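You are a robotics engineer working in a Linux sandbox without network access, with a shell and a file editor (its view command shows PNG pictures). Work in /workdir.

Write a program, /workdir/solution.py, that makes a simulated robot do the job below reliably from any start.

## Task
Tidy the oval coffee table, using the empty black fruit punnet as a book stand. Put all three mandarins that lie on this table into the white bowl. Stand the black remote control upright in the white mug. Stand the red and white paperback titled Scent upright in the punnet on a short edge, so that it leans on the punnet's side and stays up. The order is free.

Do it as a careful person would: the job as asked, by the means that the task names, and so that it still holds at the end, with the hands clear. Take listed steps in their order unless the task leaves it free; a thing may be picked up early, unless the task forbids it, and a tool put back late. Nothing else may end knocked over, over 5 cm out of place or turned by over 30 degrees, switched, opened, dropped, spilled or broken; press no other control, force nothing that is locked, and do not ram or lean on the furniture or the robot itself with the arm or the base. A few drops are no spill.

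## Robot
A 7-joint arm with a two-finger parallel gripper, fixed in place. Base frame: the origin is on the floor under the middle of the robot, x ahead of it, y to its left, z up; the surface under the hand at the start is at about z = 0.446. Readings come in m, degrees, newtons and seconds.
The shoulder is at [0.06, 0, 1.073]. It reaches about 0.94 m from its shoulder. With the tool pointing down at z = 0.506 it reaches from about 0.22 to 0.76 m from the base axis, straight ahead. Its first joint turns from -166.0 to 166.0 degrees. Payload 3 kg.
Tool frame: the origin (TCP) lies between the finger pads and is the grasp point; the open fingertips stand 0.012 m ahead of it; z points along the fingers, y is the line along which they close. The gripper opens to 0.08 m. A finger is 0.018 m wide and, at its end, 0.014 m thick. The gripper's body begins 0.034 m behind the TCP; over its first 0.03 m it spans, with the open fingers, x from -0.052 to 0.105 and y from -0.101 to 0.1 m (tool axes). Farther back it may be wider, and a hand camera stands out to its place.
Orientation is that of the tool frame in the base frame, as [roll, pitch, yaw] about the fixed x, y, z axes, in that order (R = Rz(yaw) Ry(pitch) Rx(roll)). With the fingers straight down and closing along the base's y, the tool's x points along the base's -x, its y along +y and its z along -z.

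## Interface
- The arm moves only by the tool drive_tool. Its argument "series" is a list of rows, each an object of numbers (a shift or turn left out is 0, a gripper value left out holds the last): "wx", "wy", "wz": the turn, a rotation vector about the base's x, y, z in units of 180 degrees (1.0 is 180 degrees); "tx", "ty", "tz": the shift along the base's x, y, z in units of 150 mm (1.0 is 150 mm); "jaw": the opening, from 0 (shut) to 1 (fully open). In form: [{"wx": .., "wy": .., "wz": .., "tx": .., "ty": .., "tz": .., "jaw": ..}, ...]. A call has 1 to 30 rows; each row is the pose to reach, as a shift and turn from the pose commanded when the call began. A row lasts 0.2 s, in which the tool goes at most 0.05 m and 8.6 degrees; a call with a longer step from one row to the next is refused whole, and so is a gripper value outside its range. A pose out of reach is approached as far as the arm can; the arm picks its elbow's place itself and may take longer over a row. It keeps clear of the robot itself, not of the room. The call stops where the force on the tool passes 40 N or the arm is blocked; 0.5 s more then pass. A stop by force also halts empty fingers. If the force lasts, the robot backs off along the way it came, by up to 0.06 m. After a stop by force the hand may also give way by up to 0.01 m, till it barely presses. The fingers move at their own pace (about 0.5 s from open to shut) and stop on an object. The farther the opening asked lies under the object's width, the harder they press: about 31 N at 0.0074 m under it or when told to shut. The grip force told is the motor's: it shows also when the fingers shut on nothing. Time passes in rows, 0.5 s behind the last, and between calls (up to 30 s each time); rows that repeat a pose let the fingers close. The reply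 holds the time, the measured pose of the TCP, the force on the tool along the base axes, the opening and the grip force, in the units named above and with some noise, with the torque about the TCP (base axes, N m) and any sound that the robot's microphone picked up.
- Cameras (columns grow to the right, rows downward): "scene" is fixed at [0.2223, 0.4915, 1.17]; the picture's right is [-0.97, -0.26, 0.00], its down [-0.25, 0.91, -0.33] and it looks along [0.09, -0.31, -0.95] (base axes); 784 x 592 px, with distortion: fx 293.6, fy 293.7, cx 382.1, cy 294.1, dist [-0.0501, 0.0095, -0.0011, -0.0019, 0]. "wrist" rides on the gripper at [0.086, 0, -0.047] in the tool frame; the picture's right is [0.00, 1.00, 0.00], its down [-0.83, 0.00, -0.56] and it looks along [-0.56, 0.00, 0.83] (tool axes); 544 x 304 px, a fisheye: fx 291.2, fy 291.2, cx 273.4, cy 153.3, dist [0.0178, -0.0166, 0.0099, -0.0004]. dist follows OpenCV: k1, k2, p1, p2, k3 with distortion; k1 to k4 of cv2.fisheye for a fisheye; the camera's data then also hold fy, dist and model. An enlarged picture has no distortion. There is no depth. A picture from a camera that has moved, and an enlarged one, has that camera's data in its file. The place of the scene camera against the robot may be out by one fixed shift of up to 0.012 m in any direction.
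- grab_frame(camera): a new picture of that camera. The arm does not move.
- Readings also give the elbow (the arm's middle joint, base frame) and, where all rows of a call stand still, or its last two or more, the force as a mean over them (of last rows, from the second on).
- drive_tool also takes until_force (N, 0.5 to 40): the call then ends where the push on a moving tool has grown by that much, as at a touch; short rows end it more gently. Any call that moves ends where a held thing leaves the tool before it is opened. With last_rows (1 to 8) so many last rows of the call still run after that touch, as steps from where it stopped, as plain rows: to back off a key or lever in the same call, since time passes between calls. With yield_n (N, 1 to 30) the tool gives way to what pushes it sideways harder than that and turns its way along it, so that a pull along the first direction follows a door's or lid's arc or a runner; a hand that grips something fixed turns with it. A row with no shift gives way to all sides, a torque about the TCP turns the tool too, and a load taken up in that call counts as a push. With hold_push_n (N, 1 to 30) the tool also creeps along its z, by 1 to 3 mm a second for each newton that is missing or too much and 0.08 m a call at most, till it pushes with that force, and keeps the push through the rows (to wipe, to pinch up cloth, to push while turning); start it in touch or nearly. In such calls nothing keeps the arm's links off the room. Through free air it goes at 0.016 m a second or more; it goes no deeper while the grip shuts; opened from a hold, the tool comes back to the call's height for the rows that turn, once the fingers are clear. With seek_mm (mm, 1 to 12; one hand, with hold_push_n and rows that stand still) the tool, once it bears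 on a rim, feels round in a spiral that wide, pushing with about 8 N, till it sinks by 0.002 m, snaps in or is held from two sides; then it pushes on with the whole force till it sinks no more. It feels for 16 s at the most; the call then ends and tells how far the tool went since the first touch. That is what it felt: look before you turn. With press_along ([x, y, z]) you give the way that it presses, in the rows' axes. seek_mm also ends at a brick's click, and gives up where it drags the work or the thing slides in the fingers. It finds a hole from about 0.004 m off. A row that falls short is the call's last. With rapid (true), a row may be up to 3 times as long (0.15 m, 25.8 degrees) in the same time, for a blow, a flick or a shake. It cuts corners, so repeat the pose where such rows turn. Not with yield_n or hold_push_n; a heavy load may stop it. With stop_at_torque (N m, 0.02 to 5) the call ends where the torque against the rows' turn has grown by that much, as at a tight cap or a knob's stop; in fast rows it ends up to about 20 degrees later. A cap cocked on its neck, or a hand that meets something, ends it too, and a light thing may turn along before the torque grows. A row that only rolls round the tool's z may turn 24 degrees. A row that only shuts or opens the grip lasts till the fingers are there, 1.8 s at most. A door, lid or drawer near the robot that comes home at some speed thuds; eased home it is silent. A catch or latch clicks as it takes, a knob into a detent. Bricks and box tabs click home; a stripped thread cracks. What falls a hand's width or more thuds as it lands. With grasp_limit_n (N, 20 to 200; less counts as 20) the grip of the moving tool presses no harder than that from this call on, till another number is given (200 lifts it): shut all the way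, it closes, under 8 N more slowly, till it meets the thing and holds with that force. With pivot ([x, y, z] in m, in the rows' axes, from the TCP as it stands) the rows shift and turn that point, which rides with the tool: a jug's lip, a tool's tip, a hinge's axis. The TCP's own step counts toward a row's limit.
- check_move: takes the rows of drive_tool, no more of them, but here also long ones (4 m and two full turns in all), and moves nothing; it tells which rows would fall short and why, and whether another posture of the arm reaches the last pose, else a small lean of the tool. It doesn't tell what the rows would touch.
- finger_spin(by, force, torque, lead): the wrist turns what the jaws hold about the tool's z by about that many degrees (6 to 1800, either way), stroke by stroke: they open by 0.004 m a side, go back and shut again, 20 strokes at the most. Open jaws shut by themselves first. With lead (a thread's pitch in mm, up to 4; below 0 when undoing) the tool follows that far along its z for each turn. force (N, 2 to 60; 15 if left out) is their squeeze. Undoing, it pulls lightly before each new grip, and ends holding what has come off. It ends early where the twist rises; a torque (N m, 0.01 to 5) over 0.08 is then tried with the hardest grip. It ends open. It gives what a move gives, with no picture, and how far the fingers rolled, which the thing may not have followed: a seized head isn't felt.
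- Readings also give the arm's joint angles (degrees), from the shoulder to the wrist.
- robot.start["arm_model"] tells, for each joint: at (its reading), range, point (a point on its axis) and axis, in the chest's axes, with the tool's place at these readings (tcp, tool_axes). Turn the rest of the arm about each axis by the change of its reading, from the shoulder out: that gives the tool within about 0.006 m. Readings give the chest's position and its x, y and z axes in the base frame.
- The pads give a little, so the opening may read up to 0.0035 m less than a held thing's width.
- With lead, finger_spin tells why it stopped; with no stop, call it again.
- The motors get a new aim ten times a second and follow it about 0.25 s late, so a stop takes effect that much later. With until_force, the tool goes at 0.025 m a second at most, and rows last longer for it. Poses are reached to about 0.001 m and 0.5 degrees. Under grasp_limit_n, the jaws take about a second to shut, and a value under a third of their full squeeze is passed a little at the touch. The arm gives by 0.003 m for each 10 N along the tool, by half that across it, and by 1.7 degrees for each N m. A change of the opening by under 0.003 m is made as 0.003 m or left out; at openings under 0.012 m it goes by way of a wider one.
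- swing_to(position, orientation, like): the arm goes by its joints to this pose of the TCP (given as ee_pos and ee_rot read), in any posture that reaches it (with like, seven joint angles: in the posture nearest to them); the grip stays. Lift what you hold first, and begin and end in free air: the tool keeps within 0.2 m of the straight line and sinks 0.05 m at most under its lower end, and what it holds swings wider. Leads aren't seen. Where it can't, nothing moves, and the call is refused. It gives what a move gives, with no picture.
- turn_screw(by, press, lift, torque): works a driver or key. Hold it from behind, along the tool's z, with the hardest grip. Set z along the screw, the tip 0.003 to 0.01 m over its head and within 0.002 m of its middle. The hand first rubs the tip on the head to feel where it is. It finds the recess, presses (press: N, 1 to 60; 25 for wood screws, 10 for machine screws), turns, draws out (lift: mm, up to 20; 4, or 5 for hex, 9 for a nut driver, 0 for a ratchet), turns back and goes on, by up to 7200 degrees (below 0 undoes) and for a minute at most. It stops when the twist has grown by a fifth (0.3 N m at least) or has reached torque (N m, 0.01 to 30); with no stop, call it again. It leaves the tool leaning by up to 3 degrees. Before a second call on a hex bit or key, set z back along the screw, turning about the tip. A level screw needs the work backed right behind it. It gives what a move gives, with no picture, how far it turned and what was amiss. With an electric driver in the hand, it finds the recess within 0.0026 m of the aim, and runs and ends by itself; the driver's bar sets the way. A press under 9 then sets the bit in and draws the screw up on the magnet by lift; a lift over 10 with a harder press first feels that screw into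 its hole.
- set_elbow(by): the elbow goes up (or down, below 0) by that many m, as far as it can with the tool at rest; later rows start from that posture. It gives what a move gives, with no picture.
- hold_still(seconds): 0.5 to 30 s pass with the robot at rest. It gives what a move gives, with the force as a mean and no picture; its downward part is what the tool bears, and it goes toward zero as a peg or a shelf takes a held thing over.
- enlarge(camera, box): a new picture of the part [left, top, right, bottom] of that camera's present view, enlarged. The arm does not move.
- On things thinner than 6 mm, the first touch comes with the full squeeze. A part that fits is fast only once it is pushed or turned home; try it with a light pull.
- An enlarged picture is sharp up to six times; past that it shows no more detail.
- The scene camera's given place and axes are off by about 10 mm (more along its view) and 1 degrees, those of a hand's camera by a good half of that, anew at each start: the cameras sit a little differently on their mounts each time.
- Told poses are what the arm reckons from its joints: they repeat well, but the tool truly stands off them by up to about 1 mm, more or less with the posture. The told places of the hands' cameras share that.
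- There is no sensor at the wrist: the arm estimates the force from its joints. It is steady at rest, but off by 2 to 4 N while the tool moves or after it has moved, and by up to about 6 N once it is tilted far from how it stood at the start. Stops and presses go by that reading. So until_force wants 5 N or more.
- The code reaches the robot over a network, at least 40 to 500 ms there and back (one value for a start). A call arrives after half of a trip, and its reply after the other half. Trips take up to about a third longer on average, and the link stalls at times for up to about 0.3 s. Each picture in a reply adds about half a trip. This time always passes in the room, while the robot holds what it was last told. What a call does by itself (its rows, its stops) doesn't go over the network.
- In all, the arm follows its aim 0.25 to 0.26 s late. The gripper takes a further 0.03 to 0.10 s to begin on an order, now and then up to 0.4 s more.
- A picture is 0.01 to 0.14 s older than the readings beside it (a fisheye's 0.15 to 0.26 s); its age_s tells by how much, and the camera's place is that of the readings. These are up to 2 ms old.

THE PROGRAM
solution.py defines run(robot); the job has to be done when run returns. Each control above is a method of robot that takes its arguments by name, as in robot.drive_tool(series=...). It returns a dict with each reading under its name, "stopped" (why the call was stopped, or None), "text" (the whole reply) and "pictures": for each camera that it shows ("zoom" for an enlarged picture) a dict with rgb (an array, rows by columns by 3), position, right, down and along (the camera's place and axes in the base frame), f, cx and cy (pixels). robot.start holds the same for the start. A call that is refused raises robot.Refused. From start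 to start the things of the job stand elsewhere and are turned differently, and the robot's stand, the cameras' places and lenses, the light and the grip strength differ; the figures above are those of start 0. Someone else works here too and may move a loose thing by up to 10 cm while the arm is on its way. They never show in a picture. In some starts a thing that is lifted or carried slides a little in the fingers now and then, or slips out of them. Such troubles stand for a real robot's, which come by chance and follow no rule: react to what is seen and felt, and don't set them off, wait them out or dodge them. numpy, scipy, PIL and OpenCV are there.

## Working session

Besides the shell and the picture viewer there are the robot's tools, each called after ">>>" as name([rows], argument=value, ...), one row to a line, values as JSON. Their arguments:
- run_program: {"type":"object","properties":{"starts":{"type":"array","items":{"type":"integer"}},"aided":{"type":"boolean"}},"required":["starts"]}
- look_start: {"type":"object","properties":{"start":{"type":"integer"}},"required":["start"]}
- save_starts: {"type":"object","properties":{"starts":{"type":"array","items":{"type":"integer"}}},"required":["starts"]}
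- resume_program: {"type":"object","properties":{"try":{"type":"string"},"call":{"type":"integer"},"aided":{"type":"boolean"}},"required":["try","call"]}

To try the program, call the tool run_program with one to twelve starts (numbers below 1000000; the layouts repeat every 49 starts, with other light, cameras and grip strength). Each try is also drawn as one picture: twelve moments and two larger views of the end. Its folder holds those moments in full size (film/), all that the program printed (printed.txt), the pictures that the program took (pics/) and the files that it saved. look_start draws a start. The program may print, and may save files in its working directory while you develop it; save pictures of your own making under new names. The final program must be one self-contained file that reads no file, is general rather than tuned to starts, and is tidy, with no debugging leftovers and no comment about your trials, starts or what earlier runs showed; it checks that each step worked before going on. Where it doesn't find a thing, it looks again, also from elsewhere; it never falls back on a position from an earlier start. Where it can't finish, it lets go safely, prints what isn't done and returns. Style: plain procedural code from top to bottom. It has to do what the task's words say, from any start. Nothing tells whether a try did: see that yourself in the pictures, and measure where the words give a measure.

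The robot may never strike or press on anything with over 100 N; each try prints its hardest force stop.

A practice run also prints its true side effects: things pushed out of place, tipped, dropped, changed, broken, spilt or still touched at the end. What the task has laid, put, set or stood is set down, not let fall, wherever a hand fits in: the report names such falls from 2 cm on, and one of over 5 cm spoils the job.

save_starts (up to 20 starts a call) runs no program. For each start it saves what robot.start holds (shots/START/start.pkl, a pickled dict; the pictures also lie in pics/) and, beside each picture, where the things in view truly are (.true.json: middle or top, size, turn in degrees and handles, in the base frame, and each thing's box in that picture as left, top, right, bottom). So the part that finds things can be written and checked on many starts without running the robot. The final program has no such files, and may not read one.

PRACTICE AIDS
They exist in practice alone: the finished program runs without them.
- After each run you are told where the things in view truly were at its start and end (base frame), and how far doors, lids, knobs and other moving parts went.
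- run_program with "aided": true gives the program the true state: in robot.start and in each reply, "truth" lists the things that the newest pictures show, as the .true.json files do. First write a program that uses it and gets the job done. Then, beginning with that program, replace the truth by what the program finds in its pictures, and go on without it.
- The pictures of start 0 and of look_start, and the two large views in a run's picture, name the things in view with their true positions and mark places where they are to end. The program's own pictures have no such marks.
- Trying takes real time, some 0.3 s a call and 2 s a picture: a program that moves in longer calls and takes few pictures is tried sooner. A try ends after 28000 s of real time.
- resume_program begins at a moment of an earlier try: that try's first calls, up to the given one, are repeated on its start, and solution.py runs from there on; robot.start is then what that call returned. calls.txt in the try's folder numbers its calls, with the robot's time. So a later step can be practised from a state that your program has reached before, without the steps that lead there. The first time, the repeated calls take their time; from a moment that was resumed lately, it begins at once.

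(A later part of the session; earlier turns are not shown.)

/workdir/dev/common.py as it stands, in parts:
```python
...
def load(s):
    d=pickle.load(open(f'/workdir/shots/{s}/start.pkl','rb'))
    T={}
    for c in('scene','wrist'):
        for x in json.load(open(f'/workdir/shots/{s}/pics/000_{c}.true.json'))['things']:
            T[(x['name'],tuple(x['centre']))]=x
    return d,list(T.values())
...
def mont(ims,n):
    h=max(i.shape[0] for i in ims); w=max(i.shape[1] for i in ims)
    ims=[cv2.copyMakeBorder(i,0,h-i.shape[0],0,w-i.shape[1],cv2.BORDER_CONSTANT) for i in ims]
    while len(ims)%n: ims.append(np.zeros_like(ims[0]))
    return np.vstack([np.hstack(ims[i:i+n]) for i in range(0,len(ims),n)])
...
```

>>> run_program(starts=[1,2,3,4], aided=true)

```text
start 1: the program ran to its end; ended at 51 s after 35 calls; force stops 1, the hardest at 40 N; side effects: none; picture: runs/015_start1/film.png
truly, at the start (base frame, m): mandarin middle [0.481, 0.352, 0.476], turned -93.0 degrees; rice bowl middle [0.536, 0.579, 0.484], turned 103.0 degrees; mandarin middle [0.601, 0.446, 0.476], turned -56.0 degrees; television remote middle [0.376, 0.443, 0.465], turned 45.0 degrees; mug middle [0.414, 0.657, 0.502], turned 45.0 degrees; paperback middle [0.298, 0.272, 0.464], turned -147.0 degrees; fruit punnet middle [0.09, 0.723, 0.542], turned -120.0 degrees; mandarin middle [0.106, 0.385, 0.476], turned -139.0 degrees; remote power button middle [0.323, 0.481, 0.475], slid to -0.0 (shut 0.0, open 0.002); remote mute button middle [0.339, 0.496, 0.475], slid to -0.0 (shut 0.0, open 0.002); remote volume up button middle [0.349, 0.455, 0.475], slid to -0.0 (shut 0.0, open 0.002); remote channel up button middle [0.364, 0.471, 0.475], slid to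 -0.0 (shut 0.0, open 0.002); remote volume down button middle [0.366, 0.438, 0.475], slid to -0.0 (shut 0.0, open 0.002); remote channel down button middle [0.381, 0.454, 0.475], slid to -0.0 (shut 0.0, open 0.002); cake box middle [0.08, 0.686, 0.477], turned -116.0 degrees
truly, at the end (base frame, m): mandarin middle [0.481, 0.352, 0.476], turned -93.0 degrees; rice bowl middle [0.536, 0.579, 0.484], turned 103.0 degrees; mandarin middle [0.601, 0.446, 0.476], turned -56.0 degrees; television remote middle [0.376, 0.443, 0.465], turned 45.0 degrees; mug middle [0.414, 0.657, 0.502], turned 45.0 degrees; paperback middle [0.298, 0.272, 0.464], turned -147.0 degrees; fruit punnet middle [0.09, 0.723, 0.542], turned -120.0 degrees; mandarin middle [0.106, 0.385, 0.476], turned -139.0 degrees; remote power button middle [0.323, 0.481, 0.475], slid to -0.0 (shut 0.0, open 0.002); remote mute button middle [0.339, 0.496, 0.475], slid to -0.0 (shut 0.0, open 0.002); remote volume up button middle [0.349, 0.455, 0.475], slid to -0.0 (shut 0.0, open 0.002); remote channel up button middle [0.364, 0.471, 0.475], slid to -0.0 (shut 0.0, open 0.002); remote volume down button middle [0.366, 0.438, 0.475], slid to -0.0 (shut 0.0, open 0.002); remote channel down button middle [0.381, 0.454, 0.475], slid to -0.0 (shut 0.0, open 0.002); cake box middle [0.08, 0.686, 0.477], turned -116.0 degrees
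truly, parts that move: remote power button slides from 0 (shut) to 2 (open) mm: -0 at the start, -0 to -0 on the way, -0 at the end; remote mute button slides from 0 (shut) to 2 (open) mm: -0 at the start, -0 to -0 on the way, -0 at the end; remote volume up button slides from 0 (shut) to 2 (open) mm: -0 at the start, -0 to -0 on the way, -0 at the end; remote channel up button slides from 0 (shut) to 2 (open) mm: -0 at the start, -0 to -0 on the way, -0 at the end; remote volume down button slides from 0 (shut) to 2 (open) mm: -0 at the start, -0 to -0 on the way, -0 at the end; remote channel down button slides from 0 (shut) to 2 (open) mm: -0 at the start, -0 to -0 on the way, -0 at the end
0 0 15 (0, 0.6) c0.2 s44 r87 g105 q[ 68   3   2 126   0  69   0] True
-25 0 15 (0, 0.6) c0.0 s44 r87 g105 q[ 47   3  -2 126   0  69   0] True
25 0 15 (0, 0.6) c0.1 s44 r87 g105 q[ 93   3   2 126   0  69   0] True
0 70 20 (0, 0.6) c0.2 s43 r68 g113 q[ 70   4 -12 127 -17  52 -71] True
0 -70 20 (0, 0.6) c0.3 s43 r68 g113 q[ 77   4   5 127  17  52  70] True
-75 25 (0, 0.28) c0.1 s36 r68 g144 q[ 60  46  11 130   3   7  70] True
75 25 (0, 0.28) c0.2 s44 r85 g164 q[ 57  46   4 126 -53  15 -33] True
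0 5 (0, 0.28) c0.2 s42 r83 g128 q[ 55  55  15 102 -17  55  11] True
touch -0.00010000000000010001 True

start 2: the program ran to its end; ended at 42 s after 34 calls; force stops 0; side effects: none; picture: runs/015_start2/film.png
truly, at the start (base frame, m): mandarin middle [0.667, 0.188, 0.472], turned 98.0 degrees; rice bowl middle [0.784, 0.057, 0.48], turned 168.0 degrees; mandarin middle [0.566, 0.146, 0.472], turned 8.0 degrees; television remote middle [0.508, 0.283, 0.46], turned -17.0 degrees; mug middle [0.777, 0.306, 0.498], turned -64.0 degrees; paperback middle [0.479, -0.041, 0.46], turned -163.0 degrees; fruit punnet middle [0.564, 0.564, 0.538], turned -159.0 degrees; mandarin middle [0.385, 0.307, 0.472], turned 68.0 degrees; bottle cap middle [0.763, -0.109, 0.76], turned -24.0 degrees; tied tulip bunch middle [0.634, -0.264, 0.668], turned -174.0 degrees; wine bottle middle [0.763, -0.109, 0.608], turned -24.0 degrees; remote channel down button middle [0.519, 0.283, 0.471], slid to -0.0 (shut 0.0, open 0.002); remote volume down button middle [0.498, 0.29, 0.471], slid to -0.0 (shut 0.0, open 0.002); remote channel up button middle [0.526, 0.306, 0.471], slid to -0.0 (shut 0.0, open 0.002); remote volume up button middle [0.505, 0.313, 0.471], slid to -0.0 (shut 0.0, open 0.002); flower vase middle [0.61, -0.259, 0.549], turned -174.0 degrees
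truly, at the end (base frame, m): mandarin middle [0.667, 0.188, 0.472], turned 98.0 degrees; rice bowl middle [0.784, 0.057, 0.48], turned 168.0 degrees; mandarin middle [0.566, 0.146, 0.472], turned 8.0 degrees; television remote middle [0.508, 0.283, 0.46], turned -17.0 degrees; mug middle [0.777, 0.306, 0.498], turned -64.0 degrees; paperback middle [0.479, -0.041, 0.46], turned -163.0 degrees; fruit punnet middle [0.564, 0.564, 0.538], turned -159.0 degrees; mandarin middle [0.385, 0.307, 0.472], turned 68.0 degrees; remote channel down button middle [0.519, 0.283, 0.471], slid to -0.0 (shut 0.0, open 0.002); remote volume down button middle [0.498, 0.29, 0.471], slid to -0.0 (shut 0.0, open 0.002); remote channel up button middle [0.526, 0.306, 0.471], slid to -0.0 (shut 0.0, open 0.002); remote volume up button middle [0.505, 0.313, 0.471], slid to -0.0 (shut 0.0, open 0.002); remote mute button middle [0.537, 0.341, 0.471], slid to -0.0 (shut 0.0, open 0.002); remote power button middle [0.516, 0.347, 0.471], slid to -0.0 (shut 0.0, open 0.002); wine bottle middle [0.763, -0.109, 0.608], turned -24.0 degrees; flower vase middle [0.61, -0.259, 0.549], turned -174.0 degrees
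truly, parts that move: remote channel down button slides from 0 (shut) to 2 (open) mm: -0 at the start, -0 to -0 on the way, -0 at the end; remote volume down button slides from 0 (shut) to 2 (open) mm: -0 at the start, -0 to -0 on the way, -0 at the end; remote channel up button slides from 0 (shut) to 2 (open) mm: -0 at the start, -0 to -0 on the way, -0 at the end; remote volume up button slides from 0 (shut) to 2 (open) mm: -0 at the start, -0 to -0 on the way, -0 at the end; remote power button slides from 0 (shut) to 2 (open) mm: -0 at the start, -0 to -0 on the way, -0 at the end; remote mute button slides from 0 (shut) to 2 (open) mm: -0 at the start, -0 to -0 on the way, -0 at the end
0 0 15 (0, 0.6) c0.1 s44 r87 g105 q[  8   3   0 126   0  69   0] True
-25 0 15 (0, 0.6) c0.0 s44 r87 g105 q[-15   3  -2 126   0  69   0] True
25 0 15 (0, 0.6) c0.1 s44 r87 g105 q[ 31   3   2 126   0  69   0] True
0 70 20 (0, 0.6) c0.2 s43 r68 g113 q[  1   4  -5 127 -17  52 -71] True
0 -70 20 (0, 0.6) c0.3 s43 r68 g113 q[ 15   4   5 127  17  52  70] True
-75 25 (0, 0.28) c0.2 s27 r68 g149 q[  3  45  12 141   2  -2  70] True
75 25 (0, 0.28) c0.2 s36 r74 g122 q[  7  44  -3 134 -67   7 -20] True
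0 5 (0, 0.28) c0.2 s47 r82 g144 q[ -2  50  15 116 -19  46  13] True
touch -0.00010000000000010001 True

start 3: the program ran to its end; ended at 54 s after 32 calls; force stops 0; side effects: none; picture: runs/015_start3/film.png
truly, at the start (base frame, m): mandarin middle [0.619, 0.459, 0.465], turned -120.0 degrees; rice bowl middle [0.437, 0.336, 0.473], turned -124.0 degrees; mandarin middle [0.669, 0.332, 0.465], turned -68.0 degrees; television remote middle [0.29, 0.333, 0.454], turned 42.0 degrees; mug middle [0.497, 0.497, 0.491], turned 144.0 degrees; paperback middle [0.432, 0.109, 0.453], turned -137.0 degrees; fruit punnet middle [0.177, 0.577, 0.531], turned -124.0 degrees; mandarin middle [0.295, 0.169, 0.465], turned -132.0 degrees; cake box middle [0.165, 0.542, 0.466], turned -120.0 degrees; remote mute button middle [0.255, 0.388, 0.465], slid to -0.0 (shut 0.0, open 0.002); remote power button middle [0.238, 0.374, 0.465], slid to -0.0 (shut 0.0, open 0.002); remote channel up button middle [0.279, 0.362, 0.465], slid to -0.0 (shut 0.0, open 0.002); remote volume up button middle [0.263, 0.347, 0.465], slid to -0.0 (shut 0.0, open 0.002); remote channel down button middle [0.295, 0.344, 0.465], slid to -0.0 (shut 0.0, open 0.002); remote volume down button middle [0.279, 0.329, 0.465], slid to -0.0 (shut 0.0, open 0.002)
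truly, at the end (base frame, m): mandarin middle [0.619, 0.459, 0.465], turned -120.0 degrees; rice bowl middle [0.437, 0.336, 0.473], turned -124.0 degrees; mandarin middle [0.669, 0.332, 0.465], turned -68.0 degrees; television remote middle [0.29, 0.333, 0.454], turned 42.0 degrees; mug middle [0.497, 0.497, 0.491], turned 144.0 degrees; paperback middle [0.432, 0.109, 0.453], turned -137.0 degrees; fruit punnet middle [0.177, 0.577, 0.531], turned -124.0 degrees; mandarin middle [0.295, 0.169, 0.465], turned -132.0 degrees; wine bottle middle [0.729, 0.142, 0.602], turned 11.0 degrees; bottle cap middle [0.729, 0.142, 0.754], turned 11.0 degrees; flower vase middle [0.69, -0.068, 0.543], turned -139.0 degrees; remote channel down button middle [0.295, 0.344, 0.465], slid to -0.0 (shut 0.0, open 0.002); remote volume down button middle [0.279, 0.329, 0.465], slid to -0.0 (shut 0.0, open 0.002); tied tulip bunch middle [0.713, -0.058, 0.662], turned -139.0 degrees; remote channel up button middle [0.279, 0.362, 0.465], slid to -0.0 (shut 0.0, open 0.002); remote volume up button middle [0.263, 0.347, 0.465], slid to -0.0 (shut 0.0, open 0.002)
truly, parts that move: remote mute button slides from 0 (shut) to 2 (open) mm: -0 at the start, -0 to -0 on the way, -0 at the end; remote power button slides from 0 (shut) to 2 (open) mm: -0 at the start, -0 to -0 on the way, -0 at the end; remote channel up button slides from 0 (shut) to 2 (open) mm: -0 at the start, -0 to -0 on the way, -0 at the end; remote volume up button slides from 0 (shut) to 2 (open) mm: -0 at the start, -0 to -0 on the way, -0 at the end; remote channel down button slides from 0 (shut) to 2 (open) mm: -0 at the start, -0 to -0 on the way, -0 at the end; remote volume down button slides from 0 (shut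) to 2 (open) mm: -0 at the start, -0 to -0 on the way, -0 at the end
0 0 15 (0, 0.6) c0.2 s44 r87 g105 q[ 70   3   2 126   0  69   0] True
-25 0 15 (0, 0.6) c0.0 s44 r87 g105 q[ 49   3  -2 126   0  69   0] True
25 0 15 (0, 0.6) c0.1 s44 r87 g105 q[ 95   3   2 126   0  69   0] True
0 70 20 (0, 0.6) c0.2 s43 r68 g113 q[ 72   4 -12 127 -17  52 -71] True
0 -70 20 (0, 0.6) c0.3 s42 r68 g113 q[ 79   4   4 127  17  52  71] True
-75 25 (0, 0.28) c0.2 s44 r72 g64 q[ 38  53  -9 111  45  24  42] True
75 25 NONE None
0 5 (0, 0.38) c1.2 s45 r67 g36 q[ 34  52 -13  89  11  69  -7] True
touch 0.0007999999999999119 True

start 4: the program ran to its end; ended at 58 s after 34 calls; force stops 0; side effects: none; picture: runs/015_start4/film.png
truly, at the start (base frame, m): mandarin middle [0.653, 0.212, 0.461], turned 69.0 degrees; rice bowl middle [0.626, 0.559, 0.469], turned -125.0 degrees; mandarin middle [0.681, 0.436, 0.461], turned -172.0 degrees; television remote middle [0.348, 0.496, 0.449], turned 125.0 degrees; mug middle [0.456, 0.591, 0.487], turned -43.0 degrees; paperback middle [0.495, 0.275, 0.449], turned -58.0 degrees; fruit punnet middle [0.188, 0.679, 0.527], turned -116.0 degrees; mandarin middle [0.223, 0.406, 0.461], turned 53.0 degrees; tied tulip bunch middle [0.807, 0.124, 0.657], turned -131.0 degrees; flower vase middle [0.786, 0.111, 0.538], turned -131.0 degrees; wine bottle middle [0.794, 0.325, 0.597], turned 19.0 degrees
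truly, at the end (base frame, m): mandarin middle [0.653, 0.212, 0.461], turned 69.0 degrees; rice bowl middle [0.626, 0.559, 0.469], turned -125.0 degrees; mandarin middle [0.681, 0.436, 0.461], turned -172.0 degrees; television remote middle [0.348, 0.496, 0.449], turned 125.0 degrees; mug middle [0.456, 0.591, 0.487], turned -43.0 degrees; paperback middle [0.495, 0.275, 0.449], turned -58.0 degrees; fruit punnet middle [0.188, 0.679, 0.527], turned -116.0 degrees; mandarin middle [0.223, 0.406, 0.461], turned 53.0 degrees; remote volume up button middle [0.332, 0.471, 0.46], slid to -0.0 (shut 0.0, open 0.002); remote power button middle [0.302, 0.451, 0.46], slid to -0.0 (shut 0.0, open 0.002); remote volume down button middle [0.351, 0.485, 0.46], slid to -0.0 (shut 0.0, open 0.002); remote channel up button middle [0.319, 0.489, 0.46], slid to -0.0 (shut 0.0, open 0.002); remote mute button middle [0.29, 0.469, 0.46], slid to -0.0 (shut 0.0, open 0.002); remote channel down button middle [0.339, 0.503, 0.46], slid to -0.0 (shut 0.0, open 0.002); cake box middle [0.18, 0.642, 0.462], turned -112.0 degrees; wine bottle middle [0.794, 0.325, 0.597], turned 19.0 degrees
truly, parts that move: remote power button slides from 0 (shut) to 2 (open) mm: -0 at the start, -0 to -0 on the way, -0 at the end; remote volume up button slides from 0 (shut) to 2 (open) mm: -0 at the start, -0 to -0 on the way, -0 at the end; remote mute button slides from 0 (shut) to 2 (open) mm: -0 at the start, -0 to -0 on the way, -0 at the end; remote volume down button slides from 0 (shut) to 2 (open) mm: -0 at the start, -0 to -0 on the way, -0 at the end; remote channel up button slides from 0 (shut) to 2 (open) mm: -0 at the start, -0 to -0 on the way, -0 at the end; remote channel down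 button slides from 0 (shut) to 2 (open) mm: -0 at the start, -0 to -0 on the way, -0 at the end
0 0 15 (0, 0.6) c0.1 s44 r87 g105 q[ 13   3   0 126   0  69   0] True
-25 0 15 (0, 0.6) c0.0 s44 r87 g105 q[-10   3  -2 126   0  69   0] True
25 0 15 (0, 0.6) c0.1 s44 r87 g105 q[ 36   3   2 126   0  69   0] True
0 70 20 (0, 0.6) c0.2 s43 r68 g113 q[  6   4  -5 127 -17  52 -70] True
0 -70 20 (0, 0.6) c0.3 s42 r68 g113 q[ 20   4   5 127  17  52  71] True
-75 25 (0, 0.28) c0.1 s37 r68 g154 q[ 42  50  11 126   3   8  70] True
75 25 (0, 0.28) c0.2 s45 r85 g169 q[ 38  49   5 122 -52  16 -34] True
0 5 (0, 0.28) c0.2 s38 r83 g149 q[ 37  59  15  96 -18  56  11] True
touch -0.000200000000000089 True
```

```bash
cd /workdir; ls runs | tail -4; ls runs/*_start1
```

```text
015_start1
015_start2
015_start3
015_start4
calls.txt
film
film.png
pics
printed.txt
solution.py
survey.pkl
```

```bash
cd /workdir; tail -12 runs/015_start1/calls.txt | tr '\n' ';'; tail -7 runs/015_start2/calls.txt | tr '\n' ';'; python - <<'E'
import sys,pickle; sys.path.insert(0,'dev')
from common import *
ims=[]
for s in (1,2,3,4):
    d=pickle.load(open(f'runs/015_start{s}/survey.pkl','rb'))
    L=d['log']; ims+=[L[i]['pic']['rgb'][:,:,::-1] for i in (1,4,6)]
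cv2.imwrite('view/a.jpg',mont(ims,3))
E
```

```text
24 34.0 s swing_to;25 36.1 s swing_to;26 37.4 s hold_still;27 37.6 s grab_frame;28 39.8 s swing_to;29 41.1 s hold_still;30 41.3 s grab_frame;31 43.0 s drive_tool;32 45.3 s swing_to;33 46.9 s drive_tool;34 49.6 s drive_tool;35 51.2 s drive_tool;28 32.9 s hold_still;29 33.0 s grab_frame;30 34.3 s drive_tool;31 36.4 s swing_to;32 37.7 s drive_tool;33 40.5 s drive_tool;34 41.9 s drive_tool;
```

View /workdir/view/a.jpg

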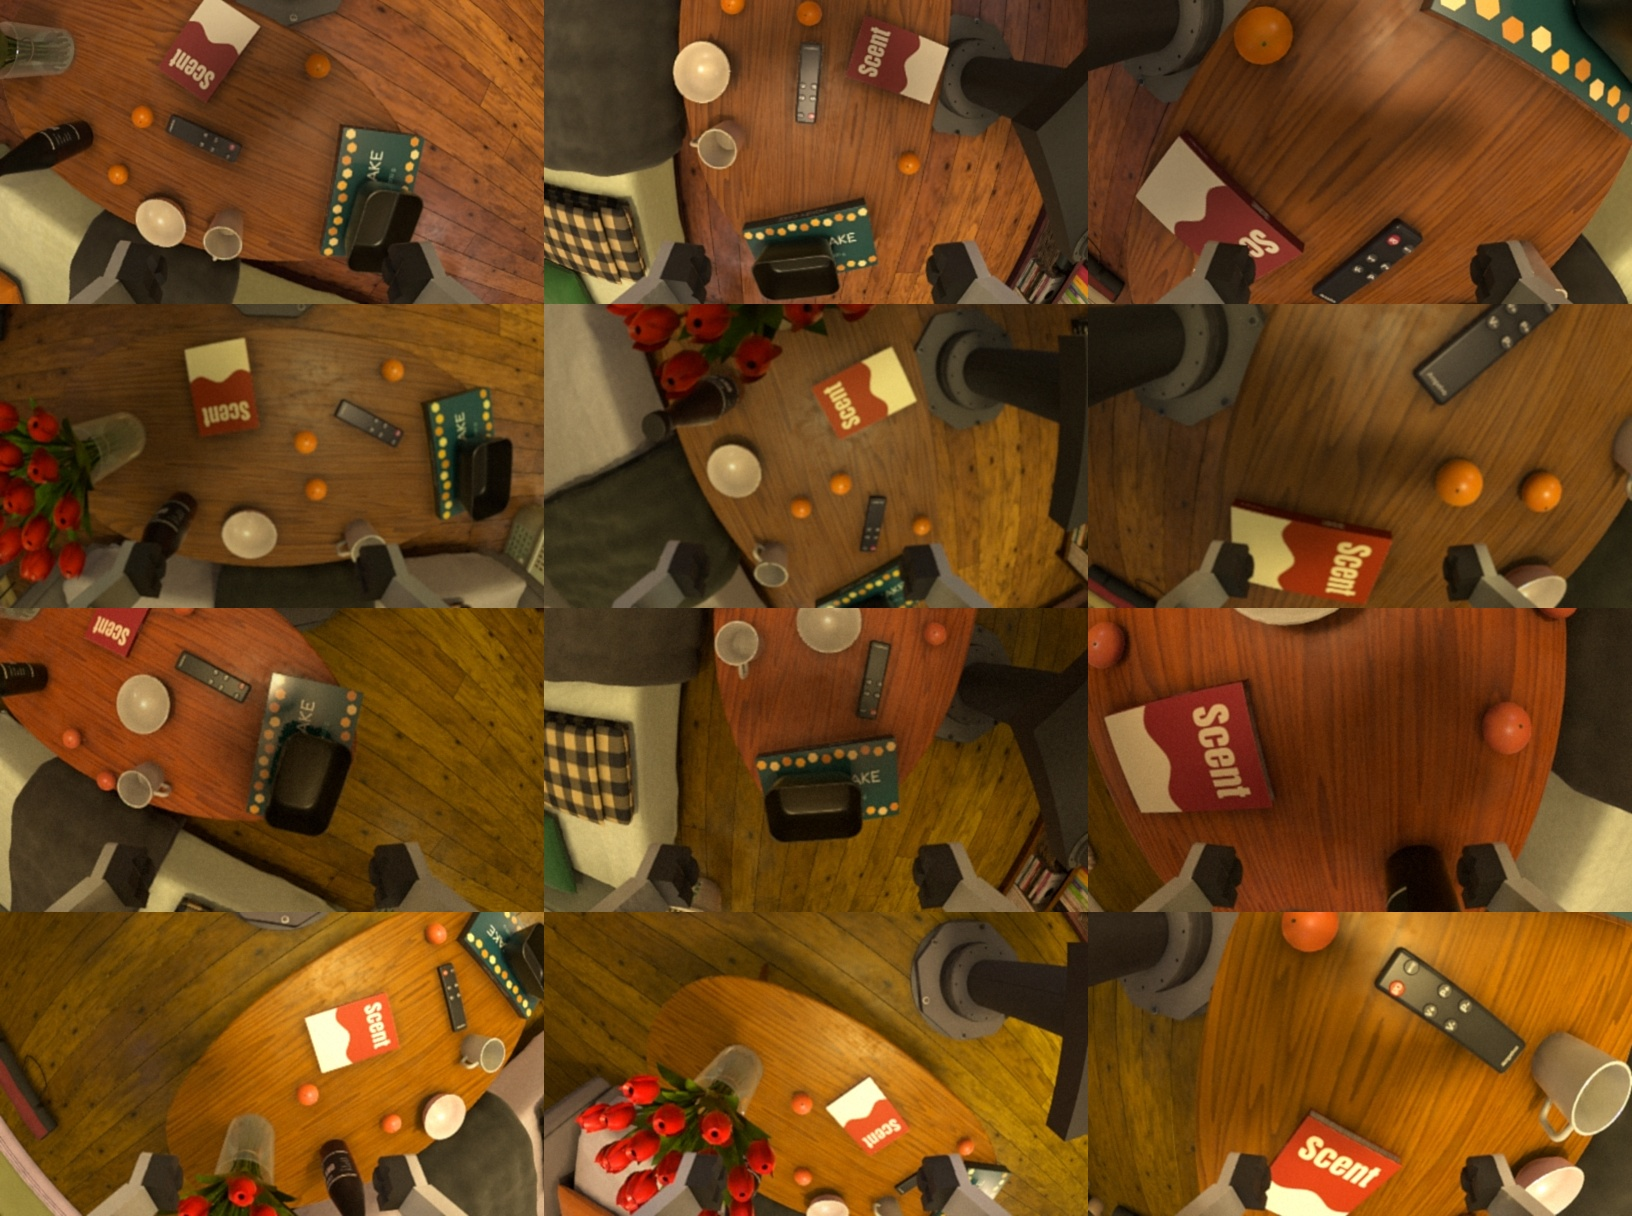

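```bash
cd /workdir; cat > dev/col.py <<'E'
import sys,pickle; sys.path.insert(0,'dev')
from common import *
rows=[]; tiles=[]
names=['mandarin','rice bowl','mug','television remote','paperback','fruit punnet']
for s in range(60):
    d=pickle.load(open(f'shots/{s}/start.pkl','rb'))
    p=d['pictures']['wrist']; im=p['rgb']; T=json.load(open(f'shots/{s}/pics/000_wrist.true.json'))['things']
    tiles.append(cv2.resize(im[:,:,::-1],(272,152),interpolation=cv2.INTER_AREA))
cv2.imwrite('view/a.jpg',mont(tiles,6))
E
python dev/col.py
```

```text
(no output)
```

View /workdir/view/a.jpg

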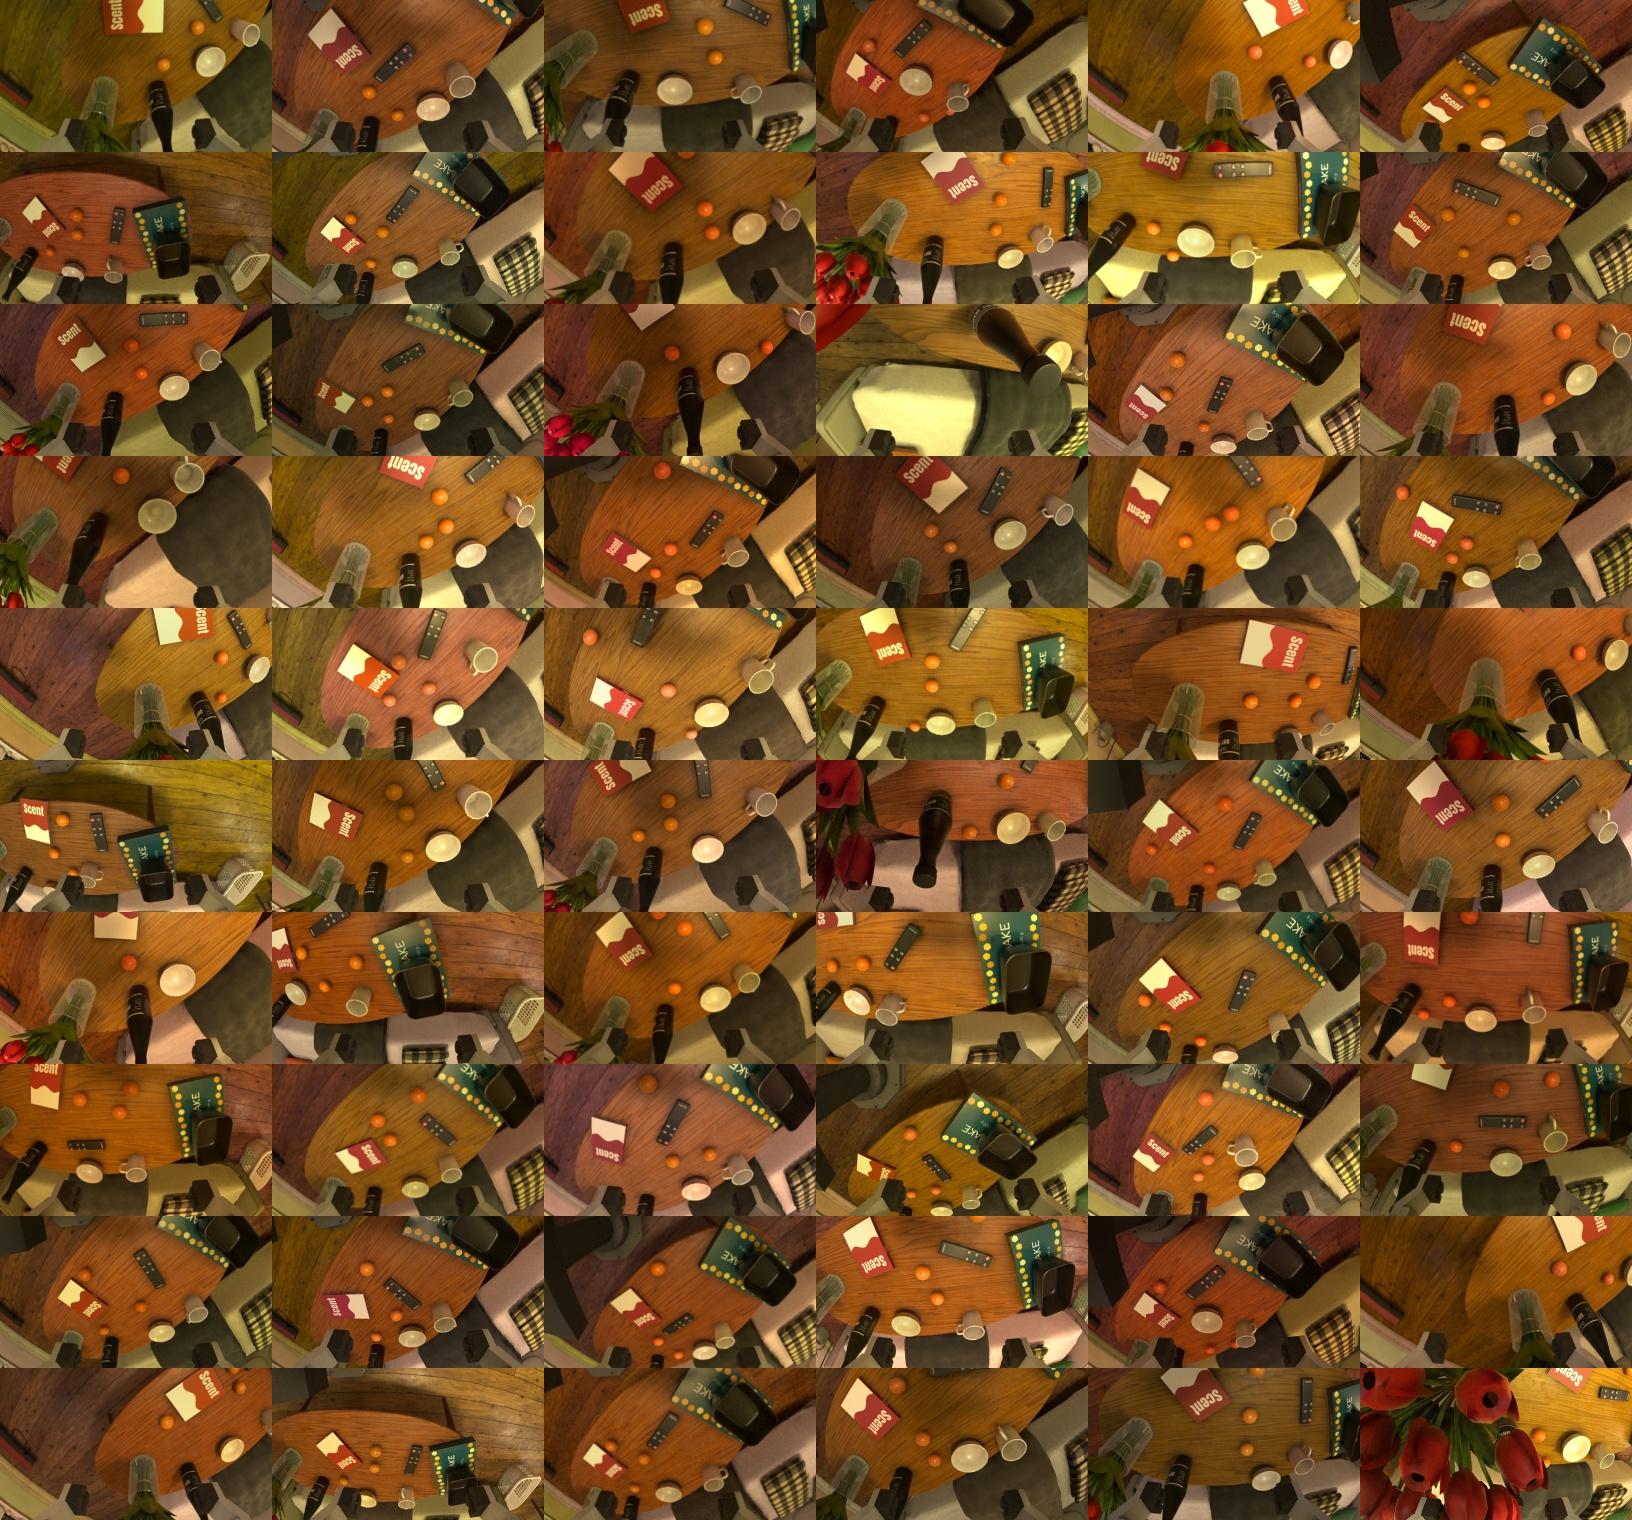

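```bash
cd /workdir; cat > dev/cal.py <<'E'
import sys,pickle,time,itertools; sys.path.insert(0,'/workdir/dev')
from common import *
from scipy.optimize import least_squares
from scipy.spatial.transform import Rotation
turn=lambda v:Rotation.from_rotvec(v).as_matrix()
def mkview(p):
    K=np.array([[p['f'],0,p['cx']],[0,p['fy'],p['cy']],[0,0,1]]); N=np.array([[p['f'],0,399.5],[0,p['f'],259.5],[0,0,1]])
    m=cv2.fisheye.initUndistortRectifyMap(K,np.array(p['dist']),np.eye(3),N,(800,520),cv2.CV_32FC1)
    rgb=cv2.remap(p['rgb'],*m,cv2.INTER_CUBIC); mask=np.zeros(p['rgb'].shape[:2],np.uint8); mask[3:-3,3:-3]=255; mask[225:,60:190]=0; mask[225:,360:490]=0
    return dict(rgb=rgb,mask=cv2.remap(mask,*m,cv2.INTER_NEAREST),K=N,pos=np.array(p['position']),A=np.array([p['right'],p['down'],p['along']]).T)
def feats(v):
    g=np.log(v['rgb'].astype(np.float32).mean(2)+12); ok=(v['rgb'].max(2)>0).astype(np.float32)
    g=g-cv2.GaussianBlur(g*ok,(0,0),10)/np.maximum(cv2.GaussianBlur(ok,(0,0),10),1e-3)
    g=(128+120*np.tanh(g*4)*ok).astype(np.uint8)
    k,d=cv2.SIFT_create(2500,contrastThreshold=0.02,enable_precise_upscale=True).detectAndCompute(g,cv2.erode(v['mask'],np.ones((7,7))))
    r=np.array([(*x.pt,1) for x in k])@np.linalg.inv(v['K']).T
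    return r/np.linalg.norm(r,axis=1,keepdims=True),d
def calib(V):
    F=[feats(v) for v in V]; M=[]
    for i,j in itertools.combinations(range(len(V)),2):
        if np.linalg.norm(V[i]['pos']-V[j]['pos'])<0.05: continue
        M+=[(i,j,*F[i][0][a.queryIdx],*F[j][0][a.trainIdx]) for a,b in cv2.BFMatcher().knnMatch(F[i][1],F[j][1],k=2) if a.distance<0.75*b.distance]
    M=np.array(M); P=np.array([v['pos'] for v in V]); A=np.array([v['A'] for v in V])
    def rr(x,M):
        out=[]
        for n,r in ((M[:,0].astype(int),M[:,2:5]),(M[:,1].astype(int),M[:,5:])):
            out+=[(P+A@x[:3])[n],np.einsum('nij,nj->ni',(A@turn(x[3:6]))[n],r)]
        return out
    def tri(x,M):
        p,a,q,b=rr(x,M); n=np.cross(a,b); s=(n*n).sum(1); t=(np.cross(q-p,b)*n).sum(1)/s; u=(np.cross(q-p,a)*n).sum(1)/s
        return ((q-p)*n).sum(1)/np.sqrt(s)/np.hypot(t,u),(p+a*t[:,None]+q+b*u[:,None])/2,np.minimum(t,u)
    x=np.zeros(6); e,X,t=tri(x,M); n0=len(M); M=M[(abs(e)<0.03)&(t>0.15)&(X[:,2]>-0.1)]
    for sc in (0.005,0.001):
        x=least_squares(lambda x:np.r_[tri(x,M)[0],x[:3]*0.1,x[3:]*0.05],x,loss='cauchy',f_scale=sc).x
    e,X,t=tri(x,M); good=abs(e)<0.003; zs=np.arange(0.40,0.50,0.001); z=zs[np.argmax(np.exp(-((X[good,2][:,None]-zs)/0.003)**2).sum(0))]
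    on=good&(abs(X[:,2]-z)<0.006); z0=np.median(X[on,2])
    def res(y):
        p,a,q,b=rr(y,M[on]); t=(y[6]-p[:,2])/a[:,2]; u=(y[6]-q[:,2])/b[:,2]
        return np.r_[((p+a*t[:,None]-q-b*u[:,None])[:,:2]/np.hypot(t,u)[:,None]).ravel(),tri(y,M[good&~on])[0]]
    y=least_squares(res,np.r_[x,z0],loss='cauchy',f_scale=0.001).x
    return x,z0,y,(n0,len(M),good.sum(),on.sum(),np.median(abs(e[good]))*291),X[good]
if __name__=='__main__':
  np.set_printoptions(precision=2,suppress=True,linewidth=170)
  for s in (1,2,3,4):
    d=pickle.load(open(f'/workdir/runs/015_start{s}/survey.pkl','rb')); V=[mkview(l['pic']) for l in d['log']]
    for nm,sel in (('3',V[1:4]),('high',V[1:6]),('all',V[1:])):
        t=time.time(); x,z0,y,st,X=calib(sel); print(s,nm,x[:3]*1000,np.degrees(x[3:]),'%.1f'%((z0-d['z'])*1000),'|',y[:3]*1000,np.degrees(y[3:6]),'%.1f'%((y[6]-d['z'])*1000),np.array(st),'%.1fs'%(time.time()-t))
E
python dev/cal.py
```

```text
1 3 [ -1.08  -1.14 -36.39] [0.22 0.04 0.62] 45.5 | [-34.42 -25.94   9.67] [ 0.14 -1.29  5.49] 9.4 [504.   446.   411.     5.     0.13] 0.5s
1 high [0.6  0.65 4.41] [0.01 0.06 0.43] 12.8 | [ 0.83 -0.13  3.48] [-0.09  0.04  0.44] 13.2 [1112.    936.    835.    232.      0.15] 0.8s
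1 all [-0.08  0.76  4.52] [0.   0.11 0.43] 12.3 | [-0.12  0.51  3.75] [-0.03  0.11  0.44] 12.8 [1903.   1405.   1248.    323.      0.19] 1.5s
2 3 [2.76 0.23 1.02] [-0.14  0.38  0.24] -5.4 | [-23.92 100.26  43.5 ] [-0.25 -0.49  3.27] -185.8 [305.   262.   231.    92.     0.14] 0.5s
2 high [  6.93  -1.41 -14.33] [-0.17  0.28 -0.09] 17.1 | [  7.23  -2.   -14.03] [-0.22  0.25 -0.09] 16.9 [726.   584.   497.   241.     0.16] 0.8s
2 all [  6.32  -2.73 -13.5 ] [-0.27  0.33 -0.08] 15.9 | [  6.33  -2.73 -12.72] [-0.25  0.33 -0.07] 15.3 [1312.    878.    747.    342.      0.18] 1.5s
3 3 [ 6.84  1.1  -0.49] [-0.41  0.31  0.61] 47.7 | [ 102.79   35.88 -242.04] [ -0.4    4.21 -13.45] 312.5 [281.   225.   204.    22.     0.18] 0.5s
3 high [6.21 3.34 0.91] [-0.39  0.35  0.62] 43.9 | [6.64 3.21 1.64] [-0.37  0.32  0.63] 43.2 [559.   383.   335.    66.     0.18] 0.8s
3 all [5.99 2.84 2.01] [-0.4   0.37  0.61] 16.0 | [6.   2.83 1.71] [-0.39  0.37  0.61] 16.1 [785.   462.   400.    82.     0.18] 1.2s
4 3 [ 0.13 -0.31 -3.46] [ 0.05  0.13 -0.72] 1.8 | [ -3.53 144.34 -76.4 ] [ 0.01  0.03 -0.38] -76.0 [391.   341.   293.    98.     0.17] 0.4s
4 high [-1.35 -3.71 -9.91] [-0.06  0.04 -0.48] 13.0 | [ -1.27  -4.04 -11.05] [-0.1   0.04 -0.49] 13.8 [896.   738.   617.   242.     0.17] 0.7s
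4 all [ -1.29  -3.35 -11.95] [-0.06  0.04 -0.49] 14.9 | [ -1.3   -3.48 -12.24] [-0.08  0.04 -0.49] 15.1 [1457.   1043.    870.    343.      0.17] 1.4s
```

```bash
cd /workdir; cat > dev/tab.py <<'E'
from cal import *
def ortho(v,x,G,im):
    A=v['A']@turn(x[3:6]); p=v['pos']+v['A']@x[:3]; q=((G-p)@A@v['K'].T).astype(np.float32); uv=q[...,:2]/np.maximum(q[...,2:],1e-3)
    return cv2.remap(im,uv,None,cv2.INTER_LINEAR),cv2.remap(v['mask'],uv,None,cv2.INTER_NEAREST)>0
ims=[]
for s in (1,2,3,4):
    d=pickle.load(open(f'/workdir/runs/015_start{s}/survey.pkl','rb')); V=[mkview(l['pic']) for l in d['log'][1:]]
    x,z0,y,st,X=calib(V); print(s,np.histogram((X[:,2]-d['z'])*1000,np.arange(-7,24,2))[0])
    p=get(d['T'],'fruit punnet')[0]; a=np.radians(p['yaw']+71); u=np.array([np.cos(a),np.sin(a),0]); w=np.array([-u[1],u[0],0]); c=np.array([*p['centre'][:2],d['z']])+0.49*u+0.045*w
    G=c+np.arange(-0.72,0.72,0.002)[None,:,None]*u-np.arange(-0.38,0.38,0.002)[:,None,None]*w
    O=[ortho(v,x,G,v['rgb'].astype(np.float32)) for v in V[:5]]
    st=np.array([np.where(m[...,None],o,np.nan) for o,m in O]); med=np.nan_to_num(np.nanmedian(st,0))
    H=[]
    for o,m in O:
        g=np.log(o.mean(2)+12); g=cv2.GaussianBlur(g,(0,0),0.7)-cv2.GaussianBlur(g,(0,0),3); g/=np.sqrt(cv2.GaussianBlur(g*g,(0,0),4)+1e-5); H.append(g*cv2.erode(m.astype(np.uint8),np.ones((9,9))))
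    H=np.array(H); n=(H!=0).sum(0); C=cv2.GaussianBlur((H.sum(0)**2-(H*H).sum(0))/np.maximum(n*(n-1),2),(0,0),2)
    im=np.clip(med*1.3,0,255).astype(np.uint8)[:,:,::-1].copy(); cc=np.repeat(np.clip(60+C*200,0,255).astype(np.uint8)[...,None],3,2)
    cv2.ellipse(cc,(360,190),(297,145),0,0,360,(0,0,255),1); ims+=[im,cc]
cv2.imwrite('/workdir/view/a.jpg',mont(ims,2))
E
cd dev; python tab.py 2>&1 | grep -v -i warn
```

```text
  st=np.array([np.where(m[...,None],o,np.nan) for o,m in O]); med=np.nan_to_num(np.nanmedian(st,0))
1 [ 34  55  68  56  23  11  12  25  57 118  81  29  13   6   4]
2 [  9   9  16  23  23  18  16  15  25  31  52 152  60  30   8]
3 [ 1  2  7  7 10  9  3  2  1  7 12 43 10  4  5]
4 [ 15  31  58  36  28  15  11  16  21  30 134 104  40  14   3]
```

View /workdir/view/a.jpg

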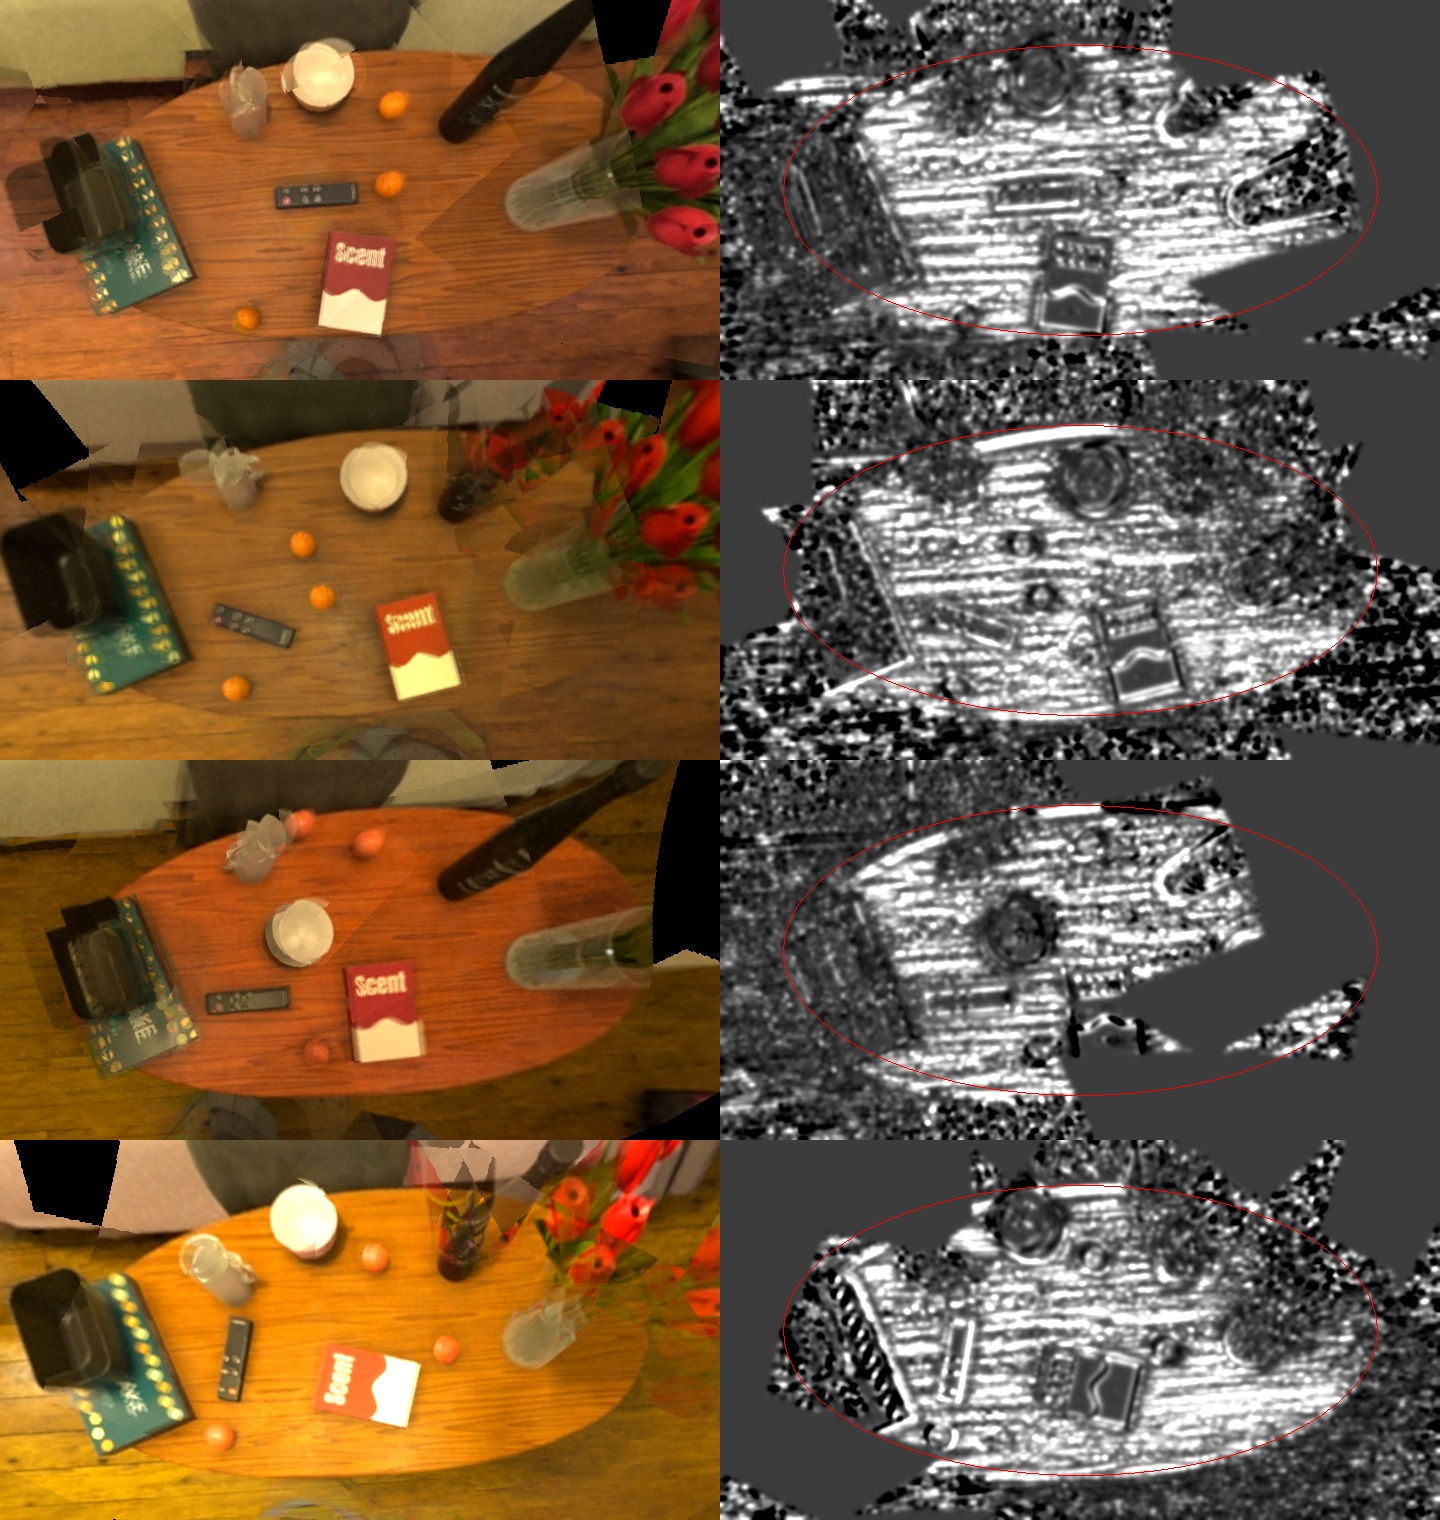

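```bash
cd /workdir; cat > dev/tab2.py <<'E'
from cal import *
from scipy.optimize import minimize
def ortho(v,x,G,im):
    A=v['A']@turn(x[3:6]); p=v['pos']+v['A']@x[:3]; q=((G-p)@A@v['K'].T).astype(np.float32); uv=q[...,:2]/np.maximum(q[...,2:],1e-3)
    return cv2.remap(im,uv,None,cv2.INTER_LINEAR),cv2.remap(v['mask'],uv,None,cv2.INTER_NEAREST)>0
D=[]
for s in (1,2,3,4):
    d=pickle.load(open(f'/workdir/runs/015_start{s}/survey.pkl','rb')); V=[mkview(l['pic']) for l in d['log'][1:]]
    x=calib(V)[0]
    p=get(d['T'],'fruit punnet')[0]; a=np.radians(p['yaw']+71); u=np.array([np.cos(a),np.sin(a),0]); w=np.array([-u[1],u[0],0]); c=np.array([*p['centre'][:2],d['z']])
    for v in V: v['L']=np.log(v['rgb'].astype(np.float32)+16)
    D.append((V,x,c,u,w))
    G=c+0.47*u+0.045*w+np.arange(-0.6,0.6,0.003)[None,:,None]*u-np.arange(-0.3,0.3,0.003)[:,None,None]*w; sc=[]
    zs=np.arange(-0.02,0.021,0.001)
    for dz in zs:
        H=[]
        for v in V:
            o,m=ortho(v,x,G+[0,0,dz],cv2.GaussianBlur(v['L'].mean(2),(0,0),0.8)); g=o-cv2.GaussianBlur(o,(0,0),2); g/=np.sqrt(cv2.GaussianBlur(g*g,(0,0),3)+1e-5); H.append(g*cv2.erode(m.astype(np.uint8),np.ones((7,7))))
        H=np.array(H); sc.append([(h.sum(0)**2-(h*h).sum(0)).mean() for h in (H,H[:5])])
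    print(s,'height err mm',zs[np.argmax(sc,0)]*1000)
t=np.linspace(0,2*np.pi,240,endpoint=False)
def score(q,dl,DD):
    cu,cv_,yaw,a,b,n=q; e=2/n; P=np.c_[a*np.sign(np.cos(t))*abs(np.cos(t))**e,b*np.sign(np.sin(t))*abs(np.sin(t))**e]; T=np.roll(P,-1,0)-np.roll(P,1,0); N=np.c_[T[:,1],-T[:,0]]; N/=np.linalg.norm(N,axis=1,keepdims=True)
    R=np.array([[np.cos(yaw),np.sin(yaw)],[-np.sin(yaw),np.cos(yaw)]]); tot=0
    for V,x,c,u,w in DD:
        G=c+(np.array([P-N*dl,P+N*dl])@R+[cu,cv_])@np.array([u,w])
        for v in V:
            o,m=ortho(v,x,G,v['L']); dd=np.linalg.norm(o[0]-o[1],axis=1); tot+=(dd/(dd+0.2)*m.all(0)).sum()
    return -tot
for DD in [D,D[2:3],D[3:]]:
  q=np.array([0.47,0.045,0.05,0.58,0.285,2.0])
  for dl in (0.02,0.01,0.005,0.003):
    r=minimize(score,q,(dl,DD),method='Nelder-Mead',options=dict(initial_simplex=np.vstack([q,q+np.diag([1,1,2,1,1,8])*dl]),maxfev=500)); q=r.x
  print(q.round(4),r.fun)
E
cd dev; python tab2.py 2>&1 | grep -v -i warn
```

```text
1 height err mm [-3. -3.]
2 height err mm [1.73472348e-14 3.00000000e+00]
3 height err mm [1.73472348e-14 1.73472348e-14]
4 height err mm [-1.00000000e+00  1.73472348e-14]
[0.514  0.0392 0.0578 0.5588 0.2839 2.1363] -1688.1661376953125
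[0.4887 0.0381 0.1092 0.5707 0.285  2.1332] -472.48236083984375
[0.5379 0.0438 0.0094 0.5576 0.2847 1.9073] -469.0870056152344
```

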